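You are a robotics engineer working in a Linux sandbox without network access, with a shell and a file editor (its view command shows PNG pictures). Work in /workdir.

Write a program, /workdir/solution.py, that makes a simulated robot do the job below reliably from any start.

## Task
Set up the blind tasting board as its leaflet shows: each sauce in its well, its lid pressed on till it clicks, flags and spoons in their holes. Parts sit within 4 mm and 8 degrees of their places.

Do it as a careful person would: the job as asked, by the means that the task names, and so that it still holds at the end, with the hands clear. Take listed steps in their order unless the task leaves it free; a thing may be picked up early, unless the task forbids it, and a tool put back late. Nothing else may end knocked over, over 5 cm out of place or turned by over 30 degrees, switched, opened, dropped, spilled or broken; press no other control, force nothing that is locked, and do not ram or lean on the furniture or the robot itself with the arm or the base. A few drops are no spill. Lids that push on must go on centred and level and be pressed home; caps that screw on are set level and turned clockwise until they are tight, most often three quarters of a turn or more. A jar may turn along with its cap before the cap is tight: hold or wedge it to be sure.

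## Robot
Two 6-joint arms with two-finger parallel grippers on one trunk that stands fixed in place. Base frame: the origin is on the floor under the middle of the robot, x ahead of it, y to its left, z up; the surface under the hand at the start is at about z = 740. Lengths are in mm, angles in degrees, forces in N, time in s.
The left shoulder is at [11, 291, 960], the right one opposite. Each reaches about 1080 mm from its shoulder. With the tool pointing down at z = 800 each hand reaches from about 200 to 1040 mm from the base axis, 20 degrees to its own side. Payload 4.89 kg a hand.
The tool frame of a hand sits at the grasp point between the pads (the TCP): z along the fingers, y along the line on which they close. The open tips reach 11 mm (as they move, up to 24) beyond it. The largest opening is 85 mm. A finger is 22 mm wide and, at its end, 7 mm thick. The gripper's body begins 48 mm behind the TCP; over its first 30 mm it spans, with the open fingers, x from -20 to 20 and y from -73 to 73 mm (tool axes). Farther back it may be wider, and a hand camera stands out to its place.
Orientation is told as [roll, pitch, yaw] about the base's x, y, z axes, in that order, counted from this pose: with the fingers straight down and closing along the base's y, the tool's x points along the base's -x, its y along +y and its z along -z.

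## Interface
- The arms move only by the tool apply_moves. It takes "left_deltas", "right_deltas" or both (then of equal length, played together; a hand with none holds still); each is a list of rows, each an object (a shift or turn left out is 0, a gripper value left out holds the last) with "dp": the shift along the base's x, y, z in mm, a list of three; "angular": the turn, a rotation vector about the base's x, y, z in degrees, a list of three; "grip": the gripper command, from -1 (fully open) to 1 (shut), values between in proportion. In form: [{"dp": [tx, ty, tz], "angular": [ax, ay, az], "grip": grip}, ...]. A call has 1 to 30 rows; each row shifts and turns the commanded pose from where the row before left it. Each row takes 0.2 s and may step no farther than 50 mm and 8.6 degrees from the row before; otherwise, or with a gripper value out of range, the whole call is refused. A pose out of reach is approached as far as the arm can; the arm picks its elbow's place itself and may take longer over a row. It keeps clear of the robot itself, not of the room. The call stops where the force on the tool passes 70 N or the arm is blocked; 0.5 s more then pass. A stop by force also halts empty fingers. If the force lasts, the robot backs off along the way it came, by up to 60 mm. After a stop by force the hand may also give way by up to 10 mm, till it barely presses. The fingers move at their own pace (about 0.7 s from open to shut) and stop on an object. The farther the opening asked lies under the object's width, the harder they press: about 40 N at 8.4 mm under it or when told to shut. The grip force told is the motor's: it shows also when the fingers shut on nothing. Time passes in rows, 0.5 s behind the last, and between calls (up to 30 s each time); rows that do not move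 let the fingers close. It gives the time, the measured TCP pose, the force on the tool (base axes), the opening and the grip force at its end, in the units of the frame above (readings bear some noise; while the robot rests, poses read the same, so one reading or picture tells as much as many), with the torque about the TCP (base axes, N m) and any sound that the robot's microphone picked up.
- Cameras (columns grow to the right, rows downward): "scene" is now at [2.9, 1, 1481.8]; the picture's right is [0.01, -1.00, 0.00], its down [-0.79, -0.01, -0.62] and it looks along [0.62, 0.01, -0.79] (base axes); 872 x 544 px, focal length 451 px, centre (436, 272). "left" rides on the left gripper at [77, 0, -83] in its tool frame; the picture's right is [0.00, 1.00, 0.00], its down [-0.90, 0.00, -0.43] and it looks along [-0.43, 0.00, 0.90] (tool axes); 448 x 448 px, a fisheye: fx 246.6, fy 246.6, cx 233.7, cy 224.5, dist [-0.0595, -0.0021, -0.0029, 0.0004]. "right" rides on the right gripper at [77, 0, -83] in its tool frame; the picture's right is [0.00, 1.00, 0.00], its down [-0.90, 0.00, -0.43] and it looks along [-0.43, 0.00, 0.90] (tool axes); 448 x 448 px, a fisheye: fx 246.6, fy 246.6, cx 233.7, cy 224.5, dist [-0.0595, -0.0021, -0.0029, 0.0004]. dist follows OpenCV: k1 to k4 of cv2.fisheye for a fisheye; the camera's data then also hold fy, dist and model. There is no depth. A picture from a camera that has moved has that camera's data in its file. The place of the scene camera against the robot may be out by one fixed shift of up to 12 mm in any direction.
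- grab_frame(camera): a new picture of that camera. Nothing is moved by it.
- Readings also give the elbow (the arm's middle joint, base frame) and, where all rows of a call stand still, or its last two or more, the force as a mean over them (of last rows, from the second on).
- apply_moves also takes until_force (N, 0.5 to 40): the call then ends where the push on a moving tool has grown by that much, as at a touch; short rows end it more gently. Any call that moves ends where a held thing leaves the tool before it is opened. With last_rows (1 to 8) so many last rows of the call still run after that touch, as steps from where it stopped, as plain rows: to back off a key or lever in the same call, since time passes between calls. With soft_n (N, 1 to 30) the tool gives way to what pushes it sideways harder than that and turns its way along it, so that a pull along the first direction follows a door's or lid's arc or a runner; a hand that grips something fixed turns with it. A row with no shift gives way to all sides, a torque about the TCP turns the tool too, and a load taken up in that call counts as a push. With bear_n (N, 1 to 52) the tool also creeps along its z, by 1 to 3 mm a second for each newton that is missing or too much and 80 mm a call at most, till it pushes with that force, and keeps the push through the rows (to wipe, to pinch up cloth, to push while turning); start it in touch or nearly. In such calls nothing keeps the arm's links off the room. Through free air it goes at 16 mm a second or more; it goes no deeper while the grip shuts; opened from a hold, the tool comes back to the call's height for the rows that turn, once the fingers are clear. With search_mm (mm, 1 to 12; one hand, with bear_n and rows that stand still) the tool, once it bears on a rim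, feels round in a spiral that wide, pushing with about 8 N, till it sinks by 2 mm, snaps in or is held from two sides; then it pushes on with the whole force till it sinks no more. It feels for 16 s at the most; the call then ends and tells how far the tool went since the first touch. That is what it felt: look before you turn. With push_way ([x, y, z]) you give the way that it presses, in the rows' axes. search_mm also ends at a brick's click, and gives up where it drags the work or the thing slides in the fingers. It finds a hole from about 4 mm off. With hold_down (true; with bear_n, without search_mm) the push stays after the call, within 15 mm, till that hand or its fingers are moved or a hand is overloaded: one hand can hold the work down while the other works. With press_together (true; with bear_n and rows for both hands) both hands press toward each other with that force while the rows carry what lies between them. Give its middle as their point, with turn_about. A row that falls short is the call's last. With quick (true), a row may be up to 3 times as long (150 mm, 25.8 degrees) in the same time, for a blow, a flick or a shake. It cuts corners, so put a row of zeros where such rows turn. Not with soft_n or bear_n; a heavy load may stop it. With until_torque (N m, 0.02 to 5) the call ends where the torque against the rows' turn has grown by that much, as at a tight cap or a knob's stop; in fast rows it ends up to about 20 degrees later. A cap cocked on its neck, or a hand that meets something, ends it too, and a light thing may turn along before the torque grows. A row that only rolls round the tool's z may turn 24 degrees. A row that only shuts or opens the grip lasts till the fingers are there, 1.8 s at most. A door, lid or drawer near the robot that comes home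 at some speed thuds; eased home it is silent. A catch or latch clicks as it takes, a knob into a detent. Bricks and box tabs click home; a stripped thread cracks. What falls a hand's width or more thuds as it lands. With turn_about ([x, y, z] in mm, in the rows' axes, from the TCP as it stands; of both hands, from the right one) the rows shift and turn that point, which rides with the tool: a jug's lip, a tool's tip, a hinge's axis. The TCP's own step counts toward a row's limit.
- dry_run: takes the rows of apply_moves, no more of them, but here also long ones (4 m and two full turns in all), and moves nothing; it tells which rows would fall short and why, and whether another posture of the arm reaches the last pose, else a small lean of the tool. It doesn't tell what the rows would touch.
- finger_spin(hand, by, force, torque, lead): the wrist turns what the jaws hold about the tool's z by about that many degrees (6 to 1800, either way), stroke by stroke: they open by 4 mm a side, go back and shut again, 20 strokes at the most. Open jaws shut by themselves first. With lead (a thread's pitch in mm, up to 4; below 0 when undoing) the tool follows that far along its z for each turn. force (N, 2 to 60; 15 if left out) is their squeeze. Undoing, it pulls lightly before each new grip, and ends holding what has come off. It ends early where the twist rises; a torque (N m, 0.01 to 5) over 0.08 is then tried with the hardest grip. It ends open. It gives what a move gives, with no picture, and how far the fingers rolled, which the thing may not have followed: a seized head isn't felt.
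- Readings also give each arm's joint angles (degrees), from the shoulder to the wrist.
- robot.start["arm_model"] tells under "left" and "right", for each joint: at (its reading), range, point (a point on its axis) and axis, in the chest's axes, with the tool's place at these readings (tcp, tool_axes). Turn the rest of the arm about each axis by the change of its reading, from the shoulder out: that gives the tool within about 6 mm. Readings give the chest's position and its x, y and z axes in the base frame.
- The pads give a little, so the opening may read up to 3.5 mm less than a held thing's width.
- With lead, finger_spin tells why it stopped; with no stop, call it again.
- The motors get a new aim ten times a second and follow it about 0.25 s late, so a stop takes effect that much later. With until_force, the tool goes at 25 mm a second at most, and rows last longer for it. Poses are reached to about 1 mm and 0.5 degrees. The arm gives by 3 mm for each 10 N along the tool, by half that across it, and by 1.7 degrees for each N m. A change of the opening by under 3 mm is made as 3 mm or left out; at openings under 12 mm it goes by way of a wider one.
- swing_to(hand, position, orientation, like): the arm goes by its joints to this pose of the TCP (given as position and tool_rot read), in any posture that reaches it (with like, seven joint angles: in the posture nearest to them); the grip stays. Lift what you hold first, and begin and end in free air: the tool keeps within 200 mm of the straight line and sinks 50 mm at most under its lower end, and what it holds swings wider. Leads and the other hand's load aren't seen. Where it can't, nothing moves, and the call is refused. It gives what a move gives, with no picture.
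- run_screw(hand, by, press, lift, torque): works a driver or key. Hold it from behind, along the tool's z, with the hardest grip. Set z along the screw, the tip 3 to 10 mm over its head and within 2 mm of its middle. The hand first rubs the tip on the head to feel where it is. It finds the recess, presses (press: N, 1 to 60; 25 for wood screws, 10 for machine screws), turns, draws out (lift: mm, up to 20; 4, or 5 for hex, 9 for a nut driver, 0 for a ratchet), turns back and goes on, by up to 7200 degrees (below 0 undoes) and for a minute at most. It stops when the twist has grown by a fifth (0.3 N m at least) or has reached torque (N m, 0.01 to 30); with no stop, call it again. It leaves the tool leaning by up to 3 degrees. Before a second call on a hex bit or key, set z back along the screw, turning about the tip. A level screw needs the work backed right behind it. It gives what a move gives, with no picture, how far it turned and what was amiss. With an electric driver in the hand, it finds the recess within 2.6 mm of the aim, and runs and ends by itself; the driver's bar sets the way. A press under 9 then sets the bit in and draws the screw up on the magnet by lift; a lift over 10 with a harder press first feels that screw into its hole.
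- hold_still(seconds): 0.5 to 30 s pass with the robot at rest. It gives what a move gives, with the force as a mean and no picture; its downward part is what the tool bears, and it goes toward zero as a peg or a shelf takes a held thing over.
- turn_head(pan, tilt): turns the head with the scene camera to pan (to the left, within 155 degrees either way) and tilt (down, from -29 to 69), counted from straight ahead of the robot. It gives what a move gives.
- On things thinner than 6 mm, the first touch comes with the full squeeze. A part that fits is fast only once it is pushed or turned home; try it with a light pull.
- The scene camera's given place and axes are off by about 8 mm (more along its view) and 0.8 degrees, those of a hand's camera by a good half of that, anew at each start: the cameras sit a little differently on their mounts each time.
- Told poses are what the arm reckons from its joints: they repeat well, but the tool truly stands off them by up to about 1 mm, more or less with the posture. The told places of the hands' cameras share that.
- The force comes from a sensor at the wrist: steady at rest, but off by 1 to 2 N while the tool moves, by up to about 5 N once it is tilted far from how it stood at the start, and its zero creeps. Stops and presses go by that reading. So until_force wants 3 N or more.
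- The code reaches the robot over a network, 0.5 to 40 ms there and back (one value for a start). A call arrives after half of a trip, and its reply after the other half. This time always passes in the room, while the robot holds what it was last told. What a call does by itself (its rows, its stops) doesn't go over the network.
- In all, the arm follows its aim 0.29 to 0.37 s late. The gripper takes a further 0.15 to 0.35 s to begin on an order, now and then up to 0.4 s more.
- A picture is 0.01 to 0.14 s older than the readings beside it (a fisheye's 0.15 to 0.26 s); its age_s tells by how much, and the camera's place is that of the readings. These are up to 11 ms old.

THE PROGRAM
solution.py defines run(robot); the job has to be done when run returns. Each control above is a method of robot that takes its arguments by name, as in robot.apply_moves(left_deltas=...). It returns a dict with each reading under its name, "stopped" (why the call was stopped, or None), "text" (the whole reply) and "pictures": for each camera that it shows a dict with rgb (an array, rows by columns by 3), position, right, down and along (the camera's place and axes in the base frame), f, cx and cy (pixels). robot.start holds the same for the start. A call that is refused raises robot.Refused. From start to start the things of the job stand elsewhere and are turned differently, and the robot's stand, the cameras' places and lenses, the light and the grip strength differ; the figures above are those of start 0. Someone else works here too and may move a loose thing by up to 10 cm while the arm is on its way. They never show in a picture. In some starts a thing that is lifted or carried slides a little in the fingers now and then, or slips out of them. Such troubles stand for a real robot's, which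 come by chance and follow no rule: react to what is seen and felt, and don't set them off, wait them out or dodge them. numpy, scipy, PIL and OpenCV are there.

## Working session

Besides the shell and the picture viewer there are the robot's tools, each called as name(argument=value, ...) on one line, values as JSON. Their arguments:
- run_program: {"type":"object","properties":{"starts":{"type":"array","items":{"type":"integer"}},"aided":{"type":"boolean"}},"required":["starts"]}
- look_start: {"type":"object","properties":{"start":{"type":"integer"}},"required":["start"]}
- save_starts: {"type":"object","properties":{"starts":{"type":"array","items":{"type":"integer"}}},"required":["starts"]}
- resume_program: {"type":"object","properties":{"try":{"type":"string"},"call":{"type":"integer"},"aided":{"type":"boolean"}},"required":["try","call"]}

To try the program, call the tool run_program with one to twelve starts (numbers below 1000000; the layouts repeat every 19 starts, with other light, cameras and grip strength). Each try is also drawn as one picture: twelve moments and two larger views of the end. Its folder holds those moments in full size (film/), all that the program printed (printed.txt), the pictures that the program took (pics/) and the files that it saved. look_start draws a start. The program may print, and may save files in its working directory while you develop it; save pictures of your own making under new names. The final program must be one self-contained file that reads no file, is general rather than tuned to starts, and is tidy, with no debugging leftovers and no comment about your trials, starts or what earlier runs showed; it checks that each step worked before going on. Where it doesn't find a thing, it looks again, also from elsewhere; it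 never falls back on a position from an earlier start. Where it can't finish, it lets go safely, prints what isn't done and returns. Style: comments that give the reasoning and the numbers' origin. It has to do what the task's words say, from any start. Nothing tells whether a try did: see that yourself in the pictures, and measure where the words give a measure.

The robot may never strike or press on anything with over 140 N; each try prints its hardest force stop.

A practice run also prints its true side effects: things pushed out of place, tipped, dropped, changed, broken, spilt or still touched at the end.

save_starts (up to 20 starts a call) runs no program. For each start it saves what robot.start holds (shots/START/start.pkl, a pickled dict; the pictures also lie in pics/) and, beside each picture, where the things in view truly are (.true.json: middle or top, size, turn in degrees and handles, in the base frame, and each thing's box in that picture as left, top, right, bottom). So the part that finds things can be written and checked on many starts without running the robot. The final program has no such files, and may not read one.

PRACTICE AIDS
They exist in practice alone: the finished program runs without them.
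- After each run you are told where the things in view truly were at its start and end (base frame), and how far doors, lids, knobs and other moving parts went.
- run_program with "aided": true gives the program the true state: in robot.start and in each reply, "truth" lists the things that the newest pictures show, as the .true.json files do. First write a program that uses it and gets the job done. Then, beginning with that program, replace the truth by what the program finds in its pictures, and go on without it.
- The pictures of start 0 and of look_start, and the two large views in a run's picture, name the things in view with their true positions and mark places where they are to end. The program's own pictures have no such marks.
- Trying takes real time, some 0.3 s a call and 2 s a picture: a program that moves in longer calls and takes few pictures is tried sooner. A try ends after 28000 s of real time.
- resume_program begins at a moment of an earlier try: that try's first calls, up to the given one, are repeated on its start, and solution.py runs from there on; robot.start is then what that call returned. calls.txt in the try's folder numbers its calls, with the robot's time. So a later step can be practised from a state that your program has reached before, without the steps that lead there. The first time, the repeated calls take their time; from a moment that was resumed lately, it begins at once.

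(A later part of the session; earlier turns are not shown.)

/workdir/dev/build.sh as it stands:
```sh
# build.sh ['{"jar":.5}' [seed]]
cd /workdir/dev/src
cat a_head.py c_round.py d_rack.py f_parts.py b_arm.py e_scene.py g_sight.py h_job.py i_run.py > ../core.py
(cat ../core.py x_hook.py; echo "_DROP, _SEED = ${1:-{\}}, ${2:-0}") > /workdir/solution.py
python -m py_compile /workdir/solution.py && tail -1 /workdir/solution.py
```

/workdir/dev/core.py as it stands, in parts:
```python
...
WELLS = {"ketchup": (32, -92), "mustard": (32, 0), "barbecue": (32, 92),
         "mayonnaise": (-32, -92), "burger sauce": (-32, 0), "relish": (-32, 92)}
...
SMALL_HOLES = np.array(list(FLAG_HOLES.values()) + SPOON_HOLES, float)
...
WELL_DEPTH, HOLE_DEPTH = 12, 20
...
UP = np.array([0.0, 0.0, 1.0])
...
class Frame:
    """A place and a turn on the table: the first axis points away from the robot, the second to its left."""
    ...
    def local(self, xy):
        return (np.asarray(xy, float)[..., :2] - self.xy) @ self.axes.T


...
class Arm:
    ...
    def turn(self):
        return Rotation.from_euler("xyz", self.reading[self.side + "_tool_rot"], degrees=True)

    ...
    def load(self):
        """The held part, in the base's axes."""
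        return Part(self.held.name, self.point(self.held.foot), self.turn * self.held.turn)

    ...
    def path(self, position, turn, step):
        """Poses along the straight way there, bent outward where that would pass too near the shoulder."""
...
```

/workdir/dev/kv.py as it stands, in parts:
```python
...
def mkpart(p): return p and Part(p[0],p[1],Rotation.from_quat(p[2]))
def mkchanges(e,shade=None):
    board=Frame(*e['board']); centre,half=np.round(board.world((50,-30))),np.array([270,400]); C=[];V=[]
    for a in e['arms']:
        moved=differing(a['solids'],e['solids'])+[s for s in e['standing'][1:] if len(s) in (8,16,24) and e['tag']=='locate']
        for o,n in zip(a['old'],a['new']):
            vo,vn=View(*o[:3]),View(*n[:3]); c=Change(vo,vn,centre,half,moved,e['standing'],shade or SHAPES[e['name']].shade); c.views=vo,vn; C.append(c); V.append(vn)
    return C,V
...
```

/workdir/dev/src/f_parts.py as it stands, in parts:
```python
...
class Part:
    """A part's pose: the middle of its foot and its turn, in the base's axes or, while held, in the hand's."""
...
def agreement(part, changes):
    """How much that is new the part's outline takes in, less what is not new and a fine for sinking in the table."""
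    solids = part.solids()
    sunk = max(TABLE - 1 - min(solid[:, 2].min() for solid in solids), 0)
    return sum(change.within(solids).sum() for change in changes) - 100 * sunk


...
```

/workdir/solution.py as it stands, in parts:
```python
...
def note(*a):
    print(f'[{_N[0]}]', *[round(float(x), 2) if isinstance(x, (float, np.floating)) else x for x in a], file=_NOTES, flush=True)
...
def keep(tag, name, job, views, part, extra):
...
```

run_program(starts=[1068,1060], aided=true)

```text
start 1068: the program ran to its end; ended at 1340 s after 1020 calls; force stops 0; side effects: none; picture: runs/028_start1068/film.png
truly, at the start (base frame, mm): barbecue sauce sample middle [649.0, -111.0, 760.0], turned 71.0 degrees; pink flag middle [625.0, 163.0, 786.0], turned -91.0 degrees; mustard sample middle [386.0, -159.0, 760.0], turned 74.0 degrees; blue flag middle [625.0, 295.0, 786.0], turned -91.0 degrees; ketchup sample middle [373.0, -27.0, 760.0], turned -167.0 degrees; white flag middle [622.0, 72.0, 786.0], turned -91.0 degrees; relish sample middle [452.0, -275.0, 760.0], turned 65.0 degrees; purple flag middle [628.0, 248.0, 786.0], turned -91.0 degrees; burger sauce sample middle [374.0, -306.0, 760.0], turned -179.0 degrees; black flag middle [623.0, 116.0, 786.0], turned -91.0 degrees; mayonnaise sample middle [587.0, -292.0, 760.0], turned -28.0 degrees; teal flag middle [624.0, 204.0, 786.0], turned -91.0 degrees; tasting spoon middle [622.0, 29.0, 798.0], turned -91.0 degrees; tasting spoon middle [621.0, -15.0, 798.0], turned -91.0 degrees; sample lid middle [360.0, 93.0, 746.0], turned 44.0 degrees; sample lid middle [609.0, 376.0, 746.0], turned 149.0 degrees
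truly, at the end (base frame, mm): barbecue sauce sample middle [535.0, 180.0, 774.0], turned -2.0 degrees; pink flag middle [534.0, 139.0, 788.0], turned -90.0 degrees; mustard sample middle [534.0, 87.0, 774.0], turned 75.0 degrees; blue flag middle [533.0, 47.0, 788.0], turned -90.0 degrees; ketchup sample middle [535.0, -4.0, 774.0], turned -168.0 degrees; white flag middle [533.0, -49.0, 788.0], turned -90.0 degrees; relish sample middle [471.0, 180.0, 774.0], turned 63.0 degrees; purple flag middle [470.0, 135.0, 788.0], turned -90.0 degrees; burger sauce sample middle [469.0, 87.0, 774.0], turned -147.0 degrees; black flag middle [470.0, 43.0, 788.0], turned -90.0 degrees; mayonnaise sample middle [471.0, -4.0, 774.0], turned -29.0 degrees; teal flag middle [471.0, -49.0, 788.0], turned -90.0 degrees; tasting spoon middle [470.0, -87.0, 800.0], turned -90.0 degrees; tasting spoon middle [534.0, -86.0, 800.0], turned -90.0 degrees; sample lid middle [535.0, -4.0, 793.0], turned -1.0 degrees; sample lid middle [471.0, 180.0, 793.0], turned 165.0 degrees

start 1060: the program ran to its end; ended at 1347 s after 955 calls; force stops 0; side effects: none; picture: runs/028_start1060/film.png
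truly, at the start (base frame, mm): barbecue sauce sample middle [331.0, -140.0, 760.0], turned 23.0 degrees; pink flag middle [611.0, 115.0, 786.0], turned -93.0 degrees; mustard sample middle [566.0, -248.0, 760.0], turned 7.0 degrees; blue flag middle [615.0, 247.0, 786.0], turned -93.0 degrees; ketchup sample middle [323.0, -239.0, 760.0], turned 81.0 degrees; white flag middle [605.0, 24.0, 786.0], turned -93.0 degrees; relish sample middle [458.0, -163.0, 760.0], turned -111.0 degrees; purple flag middle [616.0, 199.0, 786.0], turned -93.0 degrees; burger sauce sample middle [303.0, 77.0, 760.0], turned -172.0 degrees; black flag middle [606.0, 67.0, 786.0], turned -93.0 degrees; mayonnaise sample middle [582.0, -126.0, 760.0], turned -158.0 degrees; teal flag middle [611.0, 155.0, 786.0], turned -93.0 degrees; tasting spoon middle [603.0, -19.0, 798.0], turned -93.0 degrees; tasting spoon middle [601.0, -63.0, 798.0], turned -93.0 degrees; sample lid middle [539.0, 400.0, 746.0], turned 91.0 degrees; sample lid middle [340.0, 385.0, 746.0], turned -136.0 degrees
truly, at the end (base frame, mm): barbecue sauce sample middle [484.0, 229.0, 774.0], turned 68.0 degrees; pink flag middle [482.0, 189.0, 788.0], turned -91.0 degrees; mustard sample middle [484.0, 137.0, 774.0], turned 8.0 degrees; blue flag middle [485.0, 97.0, 788.0], turned -91.0 degrees; ketchup sample middle [484.0, 45.0, 774.0], turned 96.0 degrees; white flag middle [483.0, 1.0, 788.0], turned -90.0 degrees; relish sample middle [420.0, 230.0, 774.0], turned -111.0 degrees; purple flag middle [419.0, 185.0, 788.0], turned -90.0 degrees; burger sauce sample middle [420.0, 137.0, 774.0], turned -171.0 degrees; black flag middle [420.0, 93.0, 788.0], turned -90.0 degrees; mayonnaise sample middle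 [420.0, 45.0, 774.0], turned -172.0 degrees; teal flag middle [420.0, 1.0, 788.0], turned -90.0 degrees; tasting spoon middle [481.0, -39.0, 800.0], turned -90.0 degrees; tasting spoon middle [418.0, -40.0, 800.0], turned -89.0 degrees; sample lid middle [420.0, 137.0, 793.0], turned 90.0 degrees; sample lid middle [420.0, 45.0, 793.0], turned -142.0 degrees
```

```bash
cd /workdir/dev; python t_off.py '028*'; for d in ../runs/028*; do echo $d; cat $d/printed.txt; grep -h "SETBACK\|jolted \['\|straightened\|slid to\|HEARD" $d/notes.txt; sed -n '/back spoon/,$p' $d/notes.txt | cut -c1-170; done
```

```text
60 909 [-3.  -1.3] 3.3 4 -90.0 [746.0, 854.0] [ 0.6 -1.2]
60 953 [-1.7 -2.2] 2.8 4 -89.0 [745.0, 855.0] [ 0.1 -1.1]
68 928 [-2.2 -2.6] 3.4 4 -90.0 [745.0, 855.0] [ 0.3 -0.1]
68 956 [-0.2  1.4] 1.4 0 -90.0 [746.0, 854.0] [ 0.3 -0.1]
68 1002 [-0.1  0.3] 0.3 0 -90.0 [746.0, 854.0] [ 0.3 -0.1]
12 [1.4 1.9 2.8 3.7] Counter({np.float64(3.0): 6, np.float64(4.0): 4, np.float64(5.0): 1, np.float64(2.0): 1}) [-0.5 -0.2]
../runs/028_start1060
[241] SETBACK place burger sauce the hand touched something beside it
[867] ===== the back spoon
[871] rack -25 [0.03 0.02] 0.19
[879] picked spoon hole [0.28 0.29] [   0.55   -0.   -103.4 ] 4.3
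[887] board from higher up True
[895] lowered -0.2 aim [-0.17 -0.47]
[909] stands spoon (array([483.41, -36.53, 800.  ]), 'tilt', 0, 'axis', array([0., 0., 1.])) extra True TRUTH [([481.0, -39.0, 800.0], 4, -90.0)]
[909] jolted []
[909] ===== the front spoon
[913] rack -25 [0.38 0.04] -0.03
[921] picked spoon hole [ 0.28 -0.05] [  -0.46   -0.   -101.5 ] 4.3
[929] board from higher up True
[936] lowered 18.0 aim [-0.44 -0.33]
[937] searched [ -4.9  -2.  -19. ] [14.9, -1.9, 5.9]
[953] stands spoon (array([419.58, -36.63, 800.  ]), 'tilt', 0, 'axis', array([0., 0., 1.])) extra True TRUTH [([418.0, -40.0, 800.0], 4, -89.0)]
[953] jolted []
../runs/028_start1068
[731] SETBACK place pink it slipped out of the fingers
[956] jolted ['blue', 'pink']
[1002] jolted ['blue', 'pink']
[1007] straightened blue 4.8
[1015] straightened pink 4.8
[880] ===== the back spoon
[884] rack -25 [ 0.16 -0.12] -0.01
[893] picked spoon hole [-0.23  0.2 ] [   0.16    0.   -102.7 ] 4.5
[901] board from higher up True
[909] lowered 18.9 aim [ 0.56 -0.56]
[910] searched [ -3.   -2.2 -19.7] [2.9, -0.5, 10.4]
[928] stands spoon (array([533.94, -87.27, 800.  ]), 'tilt', 0, 'axis', array([0., 0., 1.])) extra True TRUTH [([532.0, -90.0, 800.0], 4, -90.0)]
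[936] cage 24.0
[942] cage 6.1
[956] stands spoon (array([533.94, -87.27, 800.  ]), 'tilt', 0, 'axis', array([0., 0., 1.])) extra True TRUTH [([534.0, -86.0, 800.0], 0, -90.0)]
[956] jolted ['blue', 'pink']
[956] ===== the front spoon
[960] rack -25 [-0.1   0.23] 0.01
[968] picked spoon hole [-0.16  0.01] [  -0.04   -0.   -102.8 ] 4.5
[976] board from higher up True
[987] lowered -0.1 aim [-0.3   0.09]
[1002] stands spoon (array([469.76, -87.14, 800.  ]), 'tilt', 0, 'axis', array([0., 0., 1.])) extra True TRUTH [([470.0, -87.0, 800.0], 0, -90.0)]
[1002] jolted ['blue', 'pink']
[1007] straightened blue 4.8
[1015] straightened pink 4.8
```

```bash
cd /workdir/dev; cat > t_lean2.py <<'EOF'
from t_loc import *
np.set_printoptions(precision=1,suppress=True,linewidth=200)
def lean_of(stick,changes):
    pivot = stick.foot + UP * HOLE_DEPTH / 2
    def fit(lean):
        tip = Rotation.from_rotvec(stick.turn.apply([*lean, 0]), degrees=True)
        return agreement(Part(stick.name, pivot + tip.apply(stick.foot - pivot), tip * stick.turn), changes)
    return max(np.mgrid[-5:5.1:0.5, -5:5.1:0.5].reshape(2, -1).T, key=fit)
rows=[]
for d in sorted(glob.glob('/workdir/runs/02[1248]*')):
    run=os.path.basename(d); f=f'keeps/{run}.pkl'
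    if not os.path.exists(f): continue
    for e in pickle.load(open(f,'rb')):
        if e['tag']!='stands' or e['name']!='spoon': continue
        p=mkpart(e['part']); T=[t for t in e['truth'] if 'spoon' in t['name']]
        if not T: continue
        t=min(T,key=lambda t:np.linalg.norm(t['centre']-p.middle)); b=Frame(*e['board'])
        J=[x for x in e['truth'] if 'sample' in x['name'] and 'lid' not in x['name']]
        corr=np.mean([b.local(x['centre'])-min(map(np.array,WELLS.values()),key=lambda w:np.linalg.norm(w-b.local(x['centre']))) for x in J],0) if J else 0
        ab=b.local(t['centre'])-corr; o=ab-min(SMALL_HOLES,key=lambda h:np.linalg.norm(h-ab))
        if np.hypot(*o)>6: continue
        l=lean_of(p,mkchanges(e)[0]); rows.append((np.hypot(*o),o,t['tilt'],l,run[:3]+run[9:],e['n']))
for r in sorted(rows,key=lambda r:-r[0]):
    if r[0]>1.5 or np.hypot(*r[3])>1.6: print(round(r[0],1),r[1],r[2],r[3],'CORNER' if min(abs(r[3]))>1.6 else '',r[4],r[5])
print(len(rows))
EOF
python t_lean2.py
```

```text
4.6 [2.6 3.8] 4 [2. 5.] CORNER 02136 1274
3.7 [3.1 2.1] 4 [2.5 4.5] CORNER 02450 1059
3.5 [-3.  -1.8] 5 [-4.  -2.5] CORNER 02131 1241
3.4 [-2.2 -2.6] 4 [-3.  -2.5] CORNER 0281068 928
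3.3 [-3.3 -0.4] 4 [-4.5 -1. ]  02448 1412
3.3 [-3.  -1.3] 4 [-4.5  0. ]  0281060 909
3.3 [-2.2  2.4] 3 [-3.5  2.5] CORNER 02233 1156
3.3 [ 3.1 -0.9] 4 [ 2.5 -1. ]  02450 1088
3.3 [ 1.5 -2.9] 4 [ 1.5 -2. ]  02445 1167
3.1 [-0.2  3.1] 4 [-0.5  4. ]  02235 1077
3.1 [-3.1 -0.4] 4 [-4.  5.] CORNER 02139 1228
3.0 [-2.8 -1.1] 2 [-4.5 -1. ]  02138 1208
3.0 [ 1.5 -2.6] 4 [ 0. -1.]  02135 1408
2.9 [-2.9  0.2] 2 [-2.5  0.5]  02241 1804
2.8 [-1.7 -2.2] 4 [-3.  1.]  0281060 953
2.8 [-2.6  1. ] 4 [-4.   3.5] CORNER 02445 1133
2.7 [1.1 2.5] 3 [0.5 4.5]  02132 1414
2.6 [-1.5 -2.1] 4 [-3. -3.] CORNER 02136 1134
2.6 [ 2.6 -0.2] 2 [2.  2.5] CORNER 02136 1205
2.5 [ 0.1 -2.5] 4 [ 0.  -2.5]  02132 1377
2.3 [-2.2  0.8] 2 [-2.5  1.5]  02232 1247
2.3 [-2.2 -0.9] 2 [-3.  0.]  02451 1434
2.2 [-0.2  2.1] 2 [-0.5  4. ]  02131 1318
1.9 [0.5 1.9] 0 [0. 1.]  02136 1168
1.9 [-1.9  0.1] 2 [-2.  2.] CORNER 02231 1635
1.8 [1.3 1.2] 0 [-1.   2.5]  02137 1238
1.6 [1.  1.3] 2 [0.5 2. ]  02231 1589
1.6 [-0.3 -1.6] 2 [-0.5 -2.5]  02233 1188
1.5 [-1.4 -0.2] 2 [-2.5  3.5] CORNER 02136 1240
1.5 [-1.4 -0.2] 2 [-2.   3.5] CORNER 02136 1304
1.4 [-0.2  1.4] 0 [-1.   1.5]  0281068 956
1.3 [1.3 0.1] 0 [0. 4.]  02137 1275
1.3 [0.3 1.3] 0 [0. 5.]  02135 1446
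1.3 [ 0.3 -1.2] 2 [-1.5 -2. ]  02237 1947
1.2 [-0.3 -1.2] 0 [0.  2.5]  02446 1267
1.1 [-0.4 -1.1] 0 [-0.5  5. ]  02235 1163
1.1 [0.1 1.1] 0 [-0.5  4. ]  02231 1667
1.0 [ 1.  -0.2] 0 [0.5 3.5]  02232 1297
1.0 [ 0.9 -0.4] 0 [0. 3.]  02139 1256
0.3 [-0.1  0.3] 0 [0.  3.5]  0281068 1002
60
```

```bash
cd /workdir/dev; bash build.sh; python final.py; cp /workdir/solution.py final_v3.py; md5sum /workdir/solution.py; grep -c "note(\|keep(\|pickle" /workdir/solution.py
```

```text
_DROP, _SEED = {}, 0
1857 lines
c01999534f6acd55c3ceb148fbc7c0c2  /workdir/solution.py
0
```

run_program(starts=[2001,2002,2003,2004,2005,2006])

```text
start 2001: the program ran to its end; ended at 1491 s after 1081 calls; force stops 0; side effects: none; picture: runs/029_start2001/film.png
truly, at the start (base frame, mm): barbecue sauce sample middle [668.0, 58.0, 760.0], turned 88.0 degrees; pink flag middle [587.0, 197.0, 786.0], turned -92.0 degrees; mustard sample middle [652.0, -45.0, 760.0], turned -37.0 degrees; blue flag middle [589.0, 329.0, 786.0], turned -92.0 degrees; ketchup sample middle [321.0, -5.0, 760.0], turned 63.0 degrees; white flag middle [582.0, 105.0, 786.0], turned -92.0 degrees; relish sample middle [433.0, -192.0, 760.0], turned 35.0 degrees; purple flag middle [591.0, 281.0, 786.0], turned -92.0 degrees; burger sauce sample middle [468.0, -89.0, 760.0], turned -94.0 degrees; black flag middle [584.0, 149.0, 786.0], turned -92.0 degrees; mayonnaise sample middle [649.0, -138.0, 760.0], turned 17.0 degrees; teal flag middle [587.0, 237.0, 786.0], turned -92.0 degrees; tasting spoon middle [581.0, 63.0, 798.0], turned -92.0 degrees; tasting spoon middle [580.0, 19.0, 798.0], turned -92.0 degrees; sample lid middle [661.0, 435.0, 746.0], turned 104.0 degrees; sample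 lid middle [300.0, 191.0, 746.0], turned 8.0 degrees
truly, at the end (base frame, mm): barbecue sauce sample middle [483.0, 280.0, 774.0], turned 102.0 degrees; pink flag middle [484.0, 239.0, 788.0], turned -90.0 degrees; mustard sample middle [485.0, 188.0, 774.0], turned -37.0 degrees; blue flag middle [484.0, 147.0, 788.0], turned -90.0 degrees; ketchup sample middle [483.0, 96.0, 774.0], turned 104.0 degrees; white flag middle [484.0, 51.0, 788.0], turned -90.0 degrees; relish sample middle [421.0, 279.0, 774.0], turned 35.0 degrees; purple flag middle [420.0, 235.0, 788.0], turned -90.0 degrees; burger sauce sample middle [420.0, 188.0, 774.0], turned -94.0 degrees; black flag middle [420.0, 143.0, 788.0], turned -90.0 degrees; mayonnaise sample middle [419.0, 95.0, 774.0], turned 18.0 degrees; teal flag middle [418.0, 55.0, 788.0], turned -90.0 degrees; tasting spoon middle [419.0, 10.0, 800.0], turned -90.0 degrees; tasting spoon middle [482.0, 12.0, 800.0], turned -90.0 degrees; sample lid middle [421.0, 279.0, 793.0], turned 104.0 degrees; sample lid middle [485.0, 188.0, 793.0], turned 8.0 degrees

start 2002: the program ran to its end; ended at 1761 s after 1239 calls; force stops 0; side effects: none; picture: runs/029_start2002/film.png
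truly, at the start (base frame, mm): barbecue sauce sample middle [308.0, -263.0, 760.0], turned -95.0 degrees; pink flag middle [640.0, 136.0, 786.0], turned -94.0 degrees; mustard sample middle [407.0, -219.0, 760.0], turned -153.0 degrees; blue flag middle [645.0, 267.0, 786.0], turned -94.0 degrees; ketchup sample middle [635.0, -127.0, 760.0], turned -164.0 degrees; white flag middle [632.0, 44.0, 786.0], turned -94.0 degrees; relish sample middle [316.0, 5.0, 760.0], turned -146.0 degrees; purple flag middle [646.0, 220.0, 786.0], turned -94.0 degrees; burger sauce sample middle [586.0, -258.0, 760.0], turned -65.0 degrees; black flag middle [635.0, 88.0, 786.0], turned -94.0 degrees; mayonnaise sample middle [456.0, -112.0, 760.0], turned 118.0 degrees; teal flag middle [640.0, 176.0, 786.0], turned -94.0 degrees; tasting spoon middle [630.0, 2.0, 798.0], turned -94.0 degrees; tasting spoon middle [628.0, -42.0, 798.0], turned -94.0 degrees; sample lid middle [379.0, 431.0, 746.0], turned -12.0 degrees; sample lid middle [516.0, 382.0, 746.0], turned 102.0 degrees
truly, at the end (base frame, mm): barbecue sauce sample middle [484.0, 230.0, 774.0], turned -51.0 degrees; pink flag middle [484.0, 189.0, 788.0], turned -90.0 degrees; mustard sample middle [484.0, 137.0, 774.0], turned -153.0 degrees; blue flag middle [484.0, 97.0, 788.0], turned -90.0 degrees; ketchup sample middle [484.0, 45.0, 774.0], turned -134.0 degrees; white flag middle [484.0, 1.0, 788.0], turned -90.0 degrees; relish sample middle [421.0, 230.0, 774.0], turned -146.0 degrees; purple flag middle [420.0, 185.0, 788.0], turned -90.0 degrees; burger sauce sample middle [420.0, 138.0, 774.0], turned -66.0 degrees; black flag middle [420.0, 93.0, 788.0], turned -90.0 degrees; mayonnaise sample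 middle [420.0, 45.0, 774.0], turned 120.0 degrees; teal flag middle [421.0, 1.0, 788.0], turned -90.0 degrees; tasting spoon middle [420.0, -37.0, 800.0], turned -90.0 degrees; tasting spoon middle [484.0, -35.0, 800.0], turned 90.0 degrees; sample lid middle [420.0, 45.0, 793.0], turned 47.0 degrees; sample lid middle [484.0, 230.0, 793.0], turned 103.0 degrees

start 2003: the program ran to its end; ended at 1344 s after 967 calls; force stops 0; side effects: none; picture: runs/029_start2003/film.png
truly, at the start (base frame, mm): barbecue sauce sample middle [523.0, -155.0, 760.0], turned -39.0 degrees; pink flag middle [636.0, 93.0, 786.0], turned -99.0 degrees; mustard sample middle [434.0, -169.0, 760.0], turned 21.0 degrees; blue flag middle [655.0, 224.0, 786.0], turned -99.0 degrees; ketchup sample middle [337.0, -212.0, 760.0], turned -7.0 degrees; white flag middle [620.0, 3.0, 786.0], turned -99.0 degrees; relish sample middle [652.0, -204.0, 760.0], turned -97.0 degrees; purple flag middle [651.0, 176.0, 786.0], turned -99.0 degrees; burger sauce sample middle [412.0, -259.0, 760.0], turned 144.0 degrees; black flag middle [627.0, 46.0, 786.0], turned -99.0 degrees; mayonnaise sample middle [520.0, -242.0, 760.0], turned -172.0 degrees; teal flag middle [641.0, 133.0, 786.0], turned -99.0 degrees; tasting spoon middle [614.0, -39.0, 798.0], turned -99.0 degrees; tasting spoon middle [607.0, -82.0, 798.0], turned -99.0 degrees; sample lid middle [302.0, 136.0, 746.0], turned -172.0 degrees; sample lid middle [521.0, 407.0, 746.0], turned -73.0 degrees
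truly, at the end (base frame, mm): barbecue sauce sample middle [484.0, 179.0, 774.0], turned -9.0 degrees; pink flag middle [485.0, 139.0, 788.0], turned -91.0 degrees; mustard sample middle [484.0, 88.0, 774.0], turned 23.0 degrees; blue flag middle [484.0, 47.0, 788.0], turned -90.0 degrees; ketchup sample middle [484.0, -4.0, 774.0], turned -7.0 degrees; white flag middle [483.0, -49.0, 788.0], turned -90.0 degrees; relish sample middle [420.0, 179.0, 774.0], turned -98.0 degrees; purple flag middle [420.0, 136.0, 788.0], turned -90.0 degrees; burger sauce sample middle [419.0, 88.0, 774.0], turned 145.0 degrees; black flag middle [420.0, 43.0, 788.0], turned -90.0 degrees; mayonnaise sample middle [421.0, -4.0, 774.0], turned -171.0 degrees; teal flag middle [420.0, -49.0, 788.0], turned -90.0 degrees; tasting spoon middle [484.0, -85.0, 800.0], turned -90.0 degrees; tasting spoon middle [420.0, -87.0, 800.0], turned -90.0 degrees; sample lid middle [484.0, -4.0, 793.0], turned -127.0 degrees; sample lid middle [420.0, 179.0, 793.0], turned -88.0 degrees

start 2004: the program ran to its end; ended at 1372 s after 975 calls; force stops 0; side effects: none; picture: runs/029_start2004/film.png
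truly, at the start (base frame, mm): barbecue sauce sample middle [435.0, -60.0, 760.0], turned 40.0 degrees; pink flag middle [593.0, 163.0, 786.0], turned -92.0 degrees; mustard sample middle [668.0, 85.0, 760.0], turned -104.0 degrees; blue flag middle [595.0, 294.0, 786.0], turned -92.0 degrees; ketchup sample middle [514.0, -85.0, 760.0], turned 5.0 degrees; white flag middle [589.0, 71.0, 786.0], turned -92.0 degrees; relish sample middle [594.0, -118.0, 760.0], turned 55.0 degrees; purple flag middle [597.0, 247.0, 786.0], turned -92.0 degrees; burger sauce sample middle [307.0, -16.0, 760.0], turned -123.0 degrees; black flag middle [590.0, 115.0, 786.0], turned -92.0 degrees; mayonnaise sample middle [480.0, -182.0, 760.0], turned -168.0 degrees; teal flag middle [593.0, 203.0, 786.0], turned -92.0 degrees; tasting spoon middle [588.0, 29.0, 798.0], turned -92.0 degrees; tasting spoon middle [587.0, -15.0, 798.0], turned -92.0 degrees; sample lid middle [309.0, 106.0, 746.0], turned 137.0 degrees; sample lid middle [352.0, 379.0, 746.0], turned 148.0 degrees
truly, at the end (base frame, mm): barbecue sauce sample middle [484.0, 279.0, 774.0], turned -6.0 degrees; pink flag middle [484.0, 239.0, 788.0], turned -90.0 degrees; mustard sample middle [484.0, 188.0, 774.0], turned -75.0 degrees; blue flag middle [484.0, 147.0, 788.0], turned -90.0 degrees; ketchup sample middle [485.0, 96.0, 774.0], turned 7.0 degrees; white flag middle [484.0, 51.0, 788.0], turned -90.0 degrees; relish sample middle [421.0, 280.0, 774.0], turned 73.0 degrees; purple flag middle [420.0, 235.0, 788.0], turned -90.0 degrees; burger sauce sample middle [420.0, 188.0, 774.0], turned -124.0 degrees; black flag middle [420.0, 143.0, 788.0], turned -90.0 degrees; mayonnaise sample middle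 [420.0, 95.0, 774.0], turned -167.0 degrees; teal flag middle [420.0, 51.0, 788.0], turned -90.0 degrees; tasting spoon middle [484.0, 13.0, 800.0], turned -90.0 degrees; tasting spoon middle [420.0, 13.0, 800.0], turned -90.0 degrees; sample lid middle [485.0, 96.0, 793.0], turned -178.0 degrees; sample lid middle [420.0, 95.0, 793.0], turned 133.0 degrees

start 2005: the program ran to its end; ended at 1530 s after 1083 calls; force stops 0; side effects: none; picture: runs/029_start2005/film.png
truly, at the start (base frame, mm): barbecue sauce sample middle [505.0, -78.0, 760.0], turned 82.0 degrees; pink flag middle [783.0, -17.0, 786.0], turned -94.0 degrees; mustard sample middle [579.0, -257.0, 760.0], turned -108.0 degrees; blue flag middle [789.0, 115.0, 786.0], turned -94.0 degrees; ketchup sample middle [538.0, -330.0, 760.0], turned 75.0 degrees; white flag middle [776.0, -108.0, 786.0], turned -94.0 degrees; relish sample middle [492.0, -209.0, 760.0], turned 158.0 degrees; purple flag middle [790.0, 67.0, 786.0], turned -94.0 degrees; burger sauce sample middle [655.0, -275.0, 760.0], turned -27.0 degrees; black flag middle [778.0, -64.0, 786.0], turned -94.0 degrees; mayonnaise sample middle [747.0, -325.0, 760.0], turned -85.0 degrees; teal flag middle [784.0, 24.0, 786.0], turned -94.0 degrees; tasting spoon middle [774.0, -150.0, 798.0], turned -94.0 degrees; tasting spoon middle [771.0, -194.0, 798.0], turned -94.0 degrees; sample lid middle [574.0, 239.0, 746.0], turned -123.0 degrees; sample lid middle [508.0, 29.0, 746.0], turned 107.0 degrees
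truly, at the end (base frame, mm): barbecue sauce sample middle [684.0, 130.0, 774.0], turned 141.0 degrees; pink flag middle [684.0, 89.0, 788.0], turned -90.0 degrees; mustard sample middle [684.0, 38.0, 774.0], turned -108.0 degrees; blue flag middle [684.0, -3.0, 788.0], turned -90.0 degrees; ketchup sample middle [684.0, -54.0, 774.0], turned 75.0 degrees; white flag middle [684.0, -99.0, 788.0], turned -90.0 degrees; relish sample middle [620.0, 130.0, 774.0], turned 159.0 degrees; purple flag middle [620.0, 85.0, 788.0], turned -90.0 degrees; burger sauce sample middle [621.0, 38.0, 774.0], turned -32.0 degrees; black flag middle [619.0, -7.0, 788.0], turned -90.0 degrees; mayonnaise sample middle [621.0, -54.0, 774.0], turned -84.0 degrees; teal flag middle [620.0, -99.0, 788.0], turned -90.0 degrees; tasting spoon middle [684.0, -136.0, 800.0], turned -90.0 degrees; tasting spoon middle [618.0, -136.0, 800.0], turned -89.0 degrees; sample lid middle [621.0, -54.0, 793.0], turned -123.0 degrees; sample lid middle [684.0, -54.0, 793.0], turned 65.0 degrees

start 2006: the program ran to its end; ended at 1434 s after 1075 calls; force stops 0; side effects: none; picture: runs/029_start2006/film.png
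truly, at the start (base frame, mm): barbecue sauce sample middle [562.0, -257.0, 760.0], turned 84.0 degrees; pink flag middle [525.0, 91.0, 786.0], turned -91.0 degrees; mustard sample middle [526.0, -173.0, 760.0], turned 45.0 degrees; blue flag middle [524.0, 223.0, 786.0], turned -91.0 degrees; ketchup sample middle [276.0, 86.0, 760.0], turned -149.0 degrees; white flag middle [521.0, 0.0, 786.0], turned -91.0 degrees; relish sample middle [335.0, -189.0, 760.0], turned 12.0 degrees; purple flag middle [527.0, 176.0, 786.0], turned -91.0 degrees; burger sauce sample middle [246.0, -216.0, 760.0], turned -119.0 degrees; black flag middle [522.0, 44.0, 786.0], turned -91.0 degrees; mayonnaise sample middle [260.0, 8.0, 760.0], turned 145.0 degrees; teal flag middle [523.0, 132.0, 786.0], turned -91.0 degrees; tasting spoon middle [521.0, -43.0, 798.0], turned -91.0 degrees; tasting spoon middle [520.0, -87.0, 798.0], turned -91.0 degrees; sample lid middle [268.0, 180.0, 746.0], turned -38.0 degrees; sample lid middle [273.0, 301.0, 746.0], turned -47.0 degrees
truly, at the end (base frame, mm): barbecue sauce sample middle [435.0, 180.0, 774.0], turned 84.0 degrees; pink flag middle [434.0, 139.0, 788.0], turned -90.0 degrees; mustard sample middle [434.0, 88.0, 774.0], turned 19.0 degrees; blue flag middle [434.0, 47.0, 788.0], turned -90.0 degrees; ketchup sample middle [434.0, -5.0, 774.0], turned -148.0 degrees; white flag middle [433.0, -48.0, 788.0], turned -90.0 degrees; relish sample middle [370.0, 179.0, 774.0], turned 11.0 degrees; purple flag middle [371.0, 135.0, 788.0], turned -90.0 degrees; burger sauce sample middle [370.0, 88.0, 774.0], turned -119.0 degrees; black flag middle [370.0, 43.0, 788.0], turned -90.0 degrees; mayonnaise sample middle [371.0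, -4.0, 774.0], turned 145.0 degrees; teal flag middle [370.0, -49.0, 788.0], turned -90.0 degrees; tasting spoon middle [370.0, -87.0, 800.0], turned -90.0 degrees; tasting spoon middle [434.0, -86.0, 800.0], turned -90.0 degrees; sample lid middle [434.0, -5.0, 793.0], turned -68.0 degrees; sample lid middle [371.0, -4.0, 793.0], turned -47.0 degrees
```

run_program(starts=[2007,2008,2009,2010,2011,2012])

```text
start 2007: the program ran to its end; ended at 1286 s after 938 calls; force stops 0; side effects: none; picture: runs/030_start2007/film.png
truly, at the start (base frame, mm): barbecue sauce sample middle [429.0, -130.0, 760.0], turned -40.0 degrees; pink flag middle [595.0, 98.0, 786.0], turned -94.0 degrees; mustard sample middle [440.0, -232.0, 760.0], turned 95.0 degrees; blue flag middle [602.0, 230.0, 786.0], turned -94.0 degrees; ketchup sample middle [299.0, -76.0, 760.0], turned -100.0 degrees; white flag middle [587.0, 7.0, 786.0], turned -94.0 degrees; relish sample middle [504.0, -133.0, 760.0], turned 104.0 degrees; purple flag middle [602.0, 182.0, 786.0], turned -94.0 degrees; burger sauce sample middle [303.0, 97.0, 760.0], turned 170.0 degrees; black flag middle [590.0, 50.0, 786.0], turned -94.0 degrees; mayonnaise sample middle [366.0, -215.0, 760.0], turned 35.0 degrees; teal flag middle [596.0, 138.0, 786.0], turned -94.0 degrees; tasting spoon middle [584.0, -36.0, 798.0], turned -94.0 degrees; tasting spoon middle [581.0, -79.0, 798.0], turned -94.0 degrees; sample lid middle [620.0, 387.0, 746.0], turned -46.0 degrees; sample lid middle [490.0, 344.0, 746.0], turned -58.0 degrees
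truly, at the end (base frame, mm): barbecue sauce sample middle [485.0, 230.0, 774.0], turned 5.0 degrees; pink flag middle [484.0, 189.0, 788.0], turned -90.0 degrees; mustard sample middle [483.0, 137.0, 774.0], turned 79.0 degrees; blue flag middle [483.0, 97.0, 788.0], turned -90.0 degrees; ketchup sample middle [485.0, 45.0, 774.0], turned -101.0 degrees; white flag middle [483.0, 2.0, 788.0], turned -90.0 degrees; relish sample middle [419.0, 229.0, 774.0], turned 103.0 degrees; purple flag middle [420.0, 185.0, 788.0], turned -90.0 degrees; burger sauce sample middle [420.0, 138.0, 774.0], turned 169.0 degrees; black flag middle [421.0, 93.0, 788.0], turned -90.0 degrees; mayonnaise sample middle [420.0, 45.0, 774.0], turned 33.0 degrees; teal flag middle [420.0, 2.0, 788.0], turned -89.0 degrees; tasting spoon middle [481.0, -37.0, 800.0], turned -90.0 degrees; tasting spoon middle [420.0, -37.0, 800.0], turned -89.0 degrees; sample lid middle [420.0, 138.0, 793.0], turned -45.0 degrees; sample lid middle [483.0, 137.0, 793.0], turned -57.0 degrees

start 2008: the program ran to its end; ended at 1283 s after 928 calls; force stops 0; side effects: none; picture: runs/030_start2008/film.png
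truly, at the start (base frame, mm): barbecue sauce sample middle [632.0, -21.0, 760.0], turned 107.0 degrees; pink flag middle [540.0, 150.0, 786.0], turned -89.0 degrees; mustard sample middle [505.0, -104.0, 760.0], turned 2.0 degrees; blue flag middle [536.0, 282.0, 786.0], turned -89.0 degrees; ketchup sample middle [342.0, -130.0, 760.0], turned -118.0 degrees; white flag middle [540.0, 58.0, 786.0], turned -89.0 degrees; relish sample middle [454.0, -210.0, 760.0], turned 66.0 degrees; purple flag middle [540.0, 234.0, 786.0], turned -89.0 degrees; burger sauce sample middle [279.0, -216.0, 760.0], turned 43.0 degrees; black flag middle [539.0, 102.0, 786.0], turned -89.0 degrees; mayonnaise sample middle [254.0, -49.0, 760.0], turned 62.0 degrees; teal flag middle [538.0, 190.0, 786.0], turned -89.0 degrees; tasting spoon middle [541.0, 16.0, 798.0], turned -89.0 degrees; tasting spoon middle [541.0, -28.0, 798.0], turned -89.0 degrees; sample lid middle [266.0, 155.0, 746.0], turned -123.0 degrees; sample lid middle [338.0, 358.0, 746.0], turned -123.0 degrees
truly, at the end (base frame, mm): barbecue sauce sample middle [433.0, 230.0, 774.0], turned 123.0 degrees; pink flag middle [435.0, 189.0, 788.0], turned -90.0 degrees; mustard sample middle [434.0, 137.0, 774.0], turned 2.0 degrees; blue flag middle [434.0, 97.0, 788.0], turned -90.0 degrees; ketchup sample middle [434.0, 46.0, 774.0], turned -118.0 degrees; white flag middle [435.0, 1.0, 788.0], turned -90.0 degrees; relish sample middle [370.0, 230.0, 774.0], turned 66.0 degrees; purple flag middle [369.0, 185.0, 788.0], turned -90.0 degrees; burger sauce sample middle [370.0, 138.0, 774.0], turned 43.0 degrees; black flag middle [371.0, 93.0, 788.0], turned -90.0 degrees; mayonnaise sample middle [370.0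, 46.0, 774.0], turned 59.0 degrees; teal flag middle [370.0, 1.0, 788.0], turned -90.0 degrees; tasting spoon middle [433.0, -37.0, 800.0], turned -90.0 degrees; tasting spoon middle [371.0, -37.0, 800.0], turned -90.0 degrees; sample lid middle [434.0, 46.0, 793.0], turned -138.0 degrees; sample lid middle [433.0, 230.0, 793.0], turned -124.0 degrees

start 2009: the program ran to its end; ended at 1424 s after 1023 calls; force stops 0; side effects: none; picture: runs/030_start2009/film.png
truly, at the start (base frame, mm): barbecue sauce sample middle [684.0, -66.0, 760.0], turned 148.0 degrees; pink flag middle [588.0, -74.0, 786.0], turned -82.0 degrees; mustard sample middle [334.0, -351.0, 760.0], turned 171.0 degrees; blue flag middle [567.0, 56.0, 786.0], turned -82.0 degrees; ketchup sample middle [478.0, -291.0, 760.0], turned -67.0 degrees; white flag middle [599.0, -165.0, 786.0], turned -82.0 degrees; relish sample middle [319.0, -78.0, 760.0], turned 111.0 degrees; purple flag middle [577.0, 10.0, 786.0], turned -82.0 degrees; burger sauce sample middle [346.0, -221.0, 760.0], turned -92.0 degrees; black flag middle [593.0, -122.0, 786.0], turned -82.0 degrees; mayonnaise sample middle [438.0, -202.0, 760.0], turned -115.0 degrees; teal flag middle [580.0, -34.0, 786.0], turned -82.0 degrees; tasting spoon middle [606.0, -207.0, 798.0], turned -82.0 degrees; tasting spoon middle [612.0, -250.0, 798.0], turned -82.0 degrees; sample lid middle [609.0, 257.0, 746.0], turned 179.0 degrees; sample lid middle [415.0, 245.0, 746.0], turned -65.0 degrees
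truly, at the end (base frame, mm): barbecue sauce sample middle [485.0, 130.0, 774.0], turned 164.0 degrees; pink flag middle [483.0, 88.0, 788.0], turned -90.0 degrees; mustard sample middle [484.0, 38.0, 774.0], turned -159.0 degrees; blue flag middle [485.0, -3.0, 788.0], turned -91.0 degrees; ketchup sample middle [484.0, -54.0, 774.0], turned -68.0 degrees; white flag middle [483.0, -99.0, 788.0], turned -90.0 degrees; relish sample middle [421.0, 130.0, 774.0], turned 110.0 degrees; purple flag middle [421.0, 85.0, 788.0], turned -90.0 degrees; burger sauce sample middle [420.0, 39.0, 774.0], turned -91.0 degrees; black flag middle [418.0, -7.0, 788.0], turned -90.0 degrees; mayonnaise sample middle [420.0, -54.0, 774.0], turned -161.0 degrees; teal flag middle [419.0, -99.0, 788.0], turned -90.0 degrees; tasting spoon middle [484.0, -137.0, 800.0], turned -90.0 degrees; tasting spoon middle [418.0, -138.0, 800.0], turned -90.0 degrees; sample lid middle [420.0, -54.0, 793.0], turned -137.0 degrees; sample lid middle [485.0, 130.0, 793.0], turned -65.0 degrees

start 2010: the program ran to its end; ended at 1408 s after 972 calls; force stops 0; side effects: none; picture: runs/030_start2010/film.png
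truly, at the start (base frame, mm): barbecue sauce sample middle [331.0, -140.0, 760.0], turned 23.0 degrees; pink flag middle [611.0, 115.0, 786.0], turned -93.0 degrees; mustard sample middle [566.0, -248.0, 760.0], turned 7.0 degrees; blue flag middle [615.0, 247.0, 786.0], turned -93.0 degrees; ketchup sample middle [323.0, -239.0, 760.0], turned 81.0 degrees; white flag middle [605.0, 24.0, 786.0], turned -93.0 degrees; relish sample middle [458.0, -163.0, 760.0], turned -111.0 degrees; purple flag middle [616.0, 199.0, 786.0], turned -93.0 degrees; burger sauce sample middle [303.0, 77.0, 760.0], turned -172.0 degrees; black flag middle [606.0, 67.0, 786.0], turned -93.0 degrees; mayonnaise sample middle [582.0, -126.0, 760.0], turned -158.0 degrees; teal flag middle [611.0, 155.0, 786.0], turned -93.0 degrees; tasting spoon middle [603.0, -19.0, 798.0], turned -93.0 degrees; tasting spoon middle [601.0, -63.0, 798.0], turned -93.0 degrees; sample lid middle [539.0, 400.0, 746.0], turned 91.0 degrees; sample lid middle [340.0, 385.0, 746.0], turned -136.0 degrees
truly, at the end (base frame, mm): barbecue sauce sample middle [484.0, 229.0, 774.0], turned -22.0 degrees; pink flag middle [484.0, 189.0, 788.0], turned -90.0 degrees; mustard sample middle [484.0, 137.0, 774.0], turned 8.0 degrees; blue flag middle [484.0, 97.0, 788.0], turned -90.0 degrees; ketchup sample middle [484.0, 45.0, 774.0], turned 96.0 degrees; white flag middle [485.0, 1.0, 788.0], turned -90.0 degrees; relish sample middle [419.0, 229.0, 774.0], turned -102.0 degrees; purple flag middle [420.0, 186.0, 788.0], turned -90.0 degrees; burger sauce sample middle [420.0, 137.0, 774.0], turned -172.0 degrees; black flag middle [421.0, 93.0, 788.0], turned -90.0 degrees; mayonnaise sample middle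 [421.0, 45.0, 774.0], turned 167.0 degrees; teal flag middle [419.0, 2.0, 788.0], turned -91.0 degrees; tasting spoon middle [421.0, -35.0, 800.0], turned -90.0 degrees; tasting spoon middle [485.0, -34.0, 800.0], turned -90.0 degrees; sample lid middle [420.0, 137.0, 793.0], turned 106.0 degrees; sample lid middle [421.0, 45.0, 793.0], turned -136.0 degrees

start 2011: the program ran to its end; ended at 1528 s after 1011 calls; force stops 0; side effects: none; picture: runs/030_start2011/film.png
truly, at the start (base frame, mm): barbecue sauce sample middle [480.0, -248.0, 760.0], turned 104.0 degrees; pink flag middle [567.0, 185.0, 786.0], turned -88.0 degrees; mustard sample middle [643.0, -75.0, 760.0], turned -23.0 degrees; blue flag middle [560.0, 317.0, 786.0], turned -88.0 degrees; ketchup sample middle [303.0, 174.0, 760.0], turned -49.0 degrees; white flag middle [569.0, 94.0, 786.0], turned -88.0 degrees; relish sample middle [557.0, -249.0, 760.0], turned -8.0 degrees; purple flag middle [565.0, 270.0, 786.0], turned -88.0 degrees; burger sauce sample middle [563.0, -158.0, 760.0], turned -48.0 degrees; black flag middle [567.0, 138.0, 786.0], turned -88.0 degrees; mayonnaise sample middle [287.0, -120.0, 760.0], turned -76.0 degrees; teal flag middle [564.0, 226.0, 786.0], turned -88.0 degrees; tasting spoon middle [571.0, 52.0, 798.0], turned -88.0 degrees; tasting spoon middle [572.0, 8.0, 798.0], turned -88.0 degrees; sample lid middle [302.0, 339.0, 746.0], turned 103.0 degrees; sample lid middle [373.0, 416.0, 746.0], turned -62.0 degrees
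truly, at the end (base frame, mm): barbecue sauce sample middle [484.0, 230.0, 774.0], turned 120.0 degrees; pink flag middle [482.0, 185.0, 788.0], turned -90.0 degrees; mustard sample middle [485.0, 138.0, 774.0], turned -48.0 degrees; blue flag middle [484.0, 97.0, 788.0], turned -90.0 degrees; ketchup sample middle [484.0, 46.0, 774.0], turned -50.0 degrees; white flag middle [484.0, 1.0, 788.0], turned -90.0 degrees; relish sample middle [420.0, 230.0, 774.0], turned 9.0 degrees; purple flag middle [419.0, 189.0, 788.0], turned -89.0 degrees; burger sauce sample middle [420.0, 137.0, 774.0], turned -48.0 degrees; black flag middle [420.0, 93.0, 788.0], turned -90.0 degrees; mayonnaise sample middle [421.0, 45.0, 774.0], turned -77.0 degrees; teal flag middle [420.0, 1.0, 788.0], turned -89.0 degrees; tasting spoon middle [420.0, -38.0, 800.0], turned -90.0 degrees; tasting spoon middle [484.0, -38.0, 800.0], turned -90.0 degrees; sample lid middle [484.0, 230.0, 793.0], turned 103.0 degrees; sample lid middle [421.0, 45.0, 793.0], turned -62.0 degrees

start 2012: the program ran to its end; ended at 1308 s after 967 calls; force stops 0; side effects: none; picture: runs/030_start2012/film.png
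truly, at the start (base frame, mm): barbecue sauce sample middle [265.0, 64.0, 760.0], turned 22.0 degrees; pink flag middle [507.0, 143.0, 786.0], turned -90.0 degrees; mustard sample middle [636.0, -303.0, 760.0], turned 159.0 degrees; blue flag middle [504.0, 275.0, 786.0], turned -90.0 degrees; ketchup sample middle [282.0, -54.0, 760.0], turned -139.0 degrees; white flag middle [505.0, 51.0, 786.0], turned -90.0 degrees; relish sample middle [386.0, -231.0, 760.0], turned 76.0 degrees; purple flag middle [508.0, 227.0, 786.0], turned -90.0 degrees; burger sauce sample middle [282.0, -216.0, 760.0], turned 125.0 degrees; black flag middle [505.0, 95.0, 786.0], turned -90.0 degrees; mayonnaise sample middle [526.0, -227.0, 760.0], turned -13.0 degrees; teal flag middle [505.0, 183.0, 786.0], turned -90.0 degrees; tasting spoon middle [505.0, 9.0, 798.0], turned -90.0 degrees; tasting spoon middle [505.0, -35.0, 798.0], turned -90.0 degrees; sample lid middle [268.0, 216.0, 746.0], turned 45.0 degrees; sample lid middle [331.0, 329.0, 746.0], turned 85.0 degrees
truly, at the end (base frame, mm): barbecue sauce sample middle [434.0, 180.0, 774.0], turned -23.0 degrees; pink flag middle [434.0, 139.0, 788.0], turned -90.0 degrees; mustard sample middle [434.0, 88.0, 774.0], turned 159.0 degrees; blue flag middle [433.0, 46.0, 788.0], turned -90.0 degrees; ketchup sample middle [435.0, -5.0, 774.0], turned -139.0 degrees; white flag middle [434.0, -49.0, 788.0], turned -90.0 degrees; relish sample middle [371.0, 180.0, 774.0], turned 75.0 degrees; purple flag middle [371.0, 135.0, 788.0], turned -90.0 degrees; burger sauce sample middle [371.0, 88.0, 774.0], turned 125.0 degrees; black flag middle [368.0, 47.0, 788.0], turned -90.0 degrees; mayonnaise sample middle [371.0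, -3.0, 774.0], turned -12.0 degrees; teal flag middle [370.0, -49.0, 788.0], turned -90.0 degrees; tasting spoon middle [370.0, -88.0, 800.0], turned -90.0 degrees; tasting spoon middle [434.0, -86.0, 800.0], turned -90.0 degrees; sample lid middle [434.0, 88.0, 793.0], turned 15.0 degrees; sample lid middle [371.0, -3.0, 793.0], turned 82.0 degrees
```

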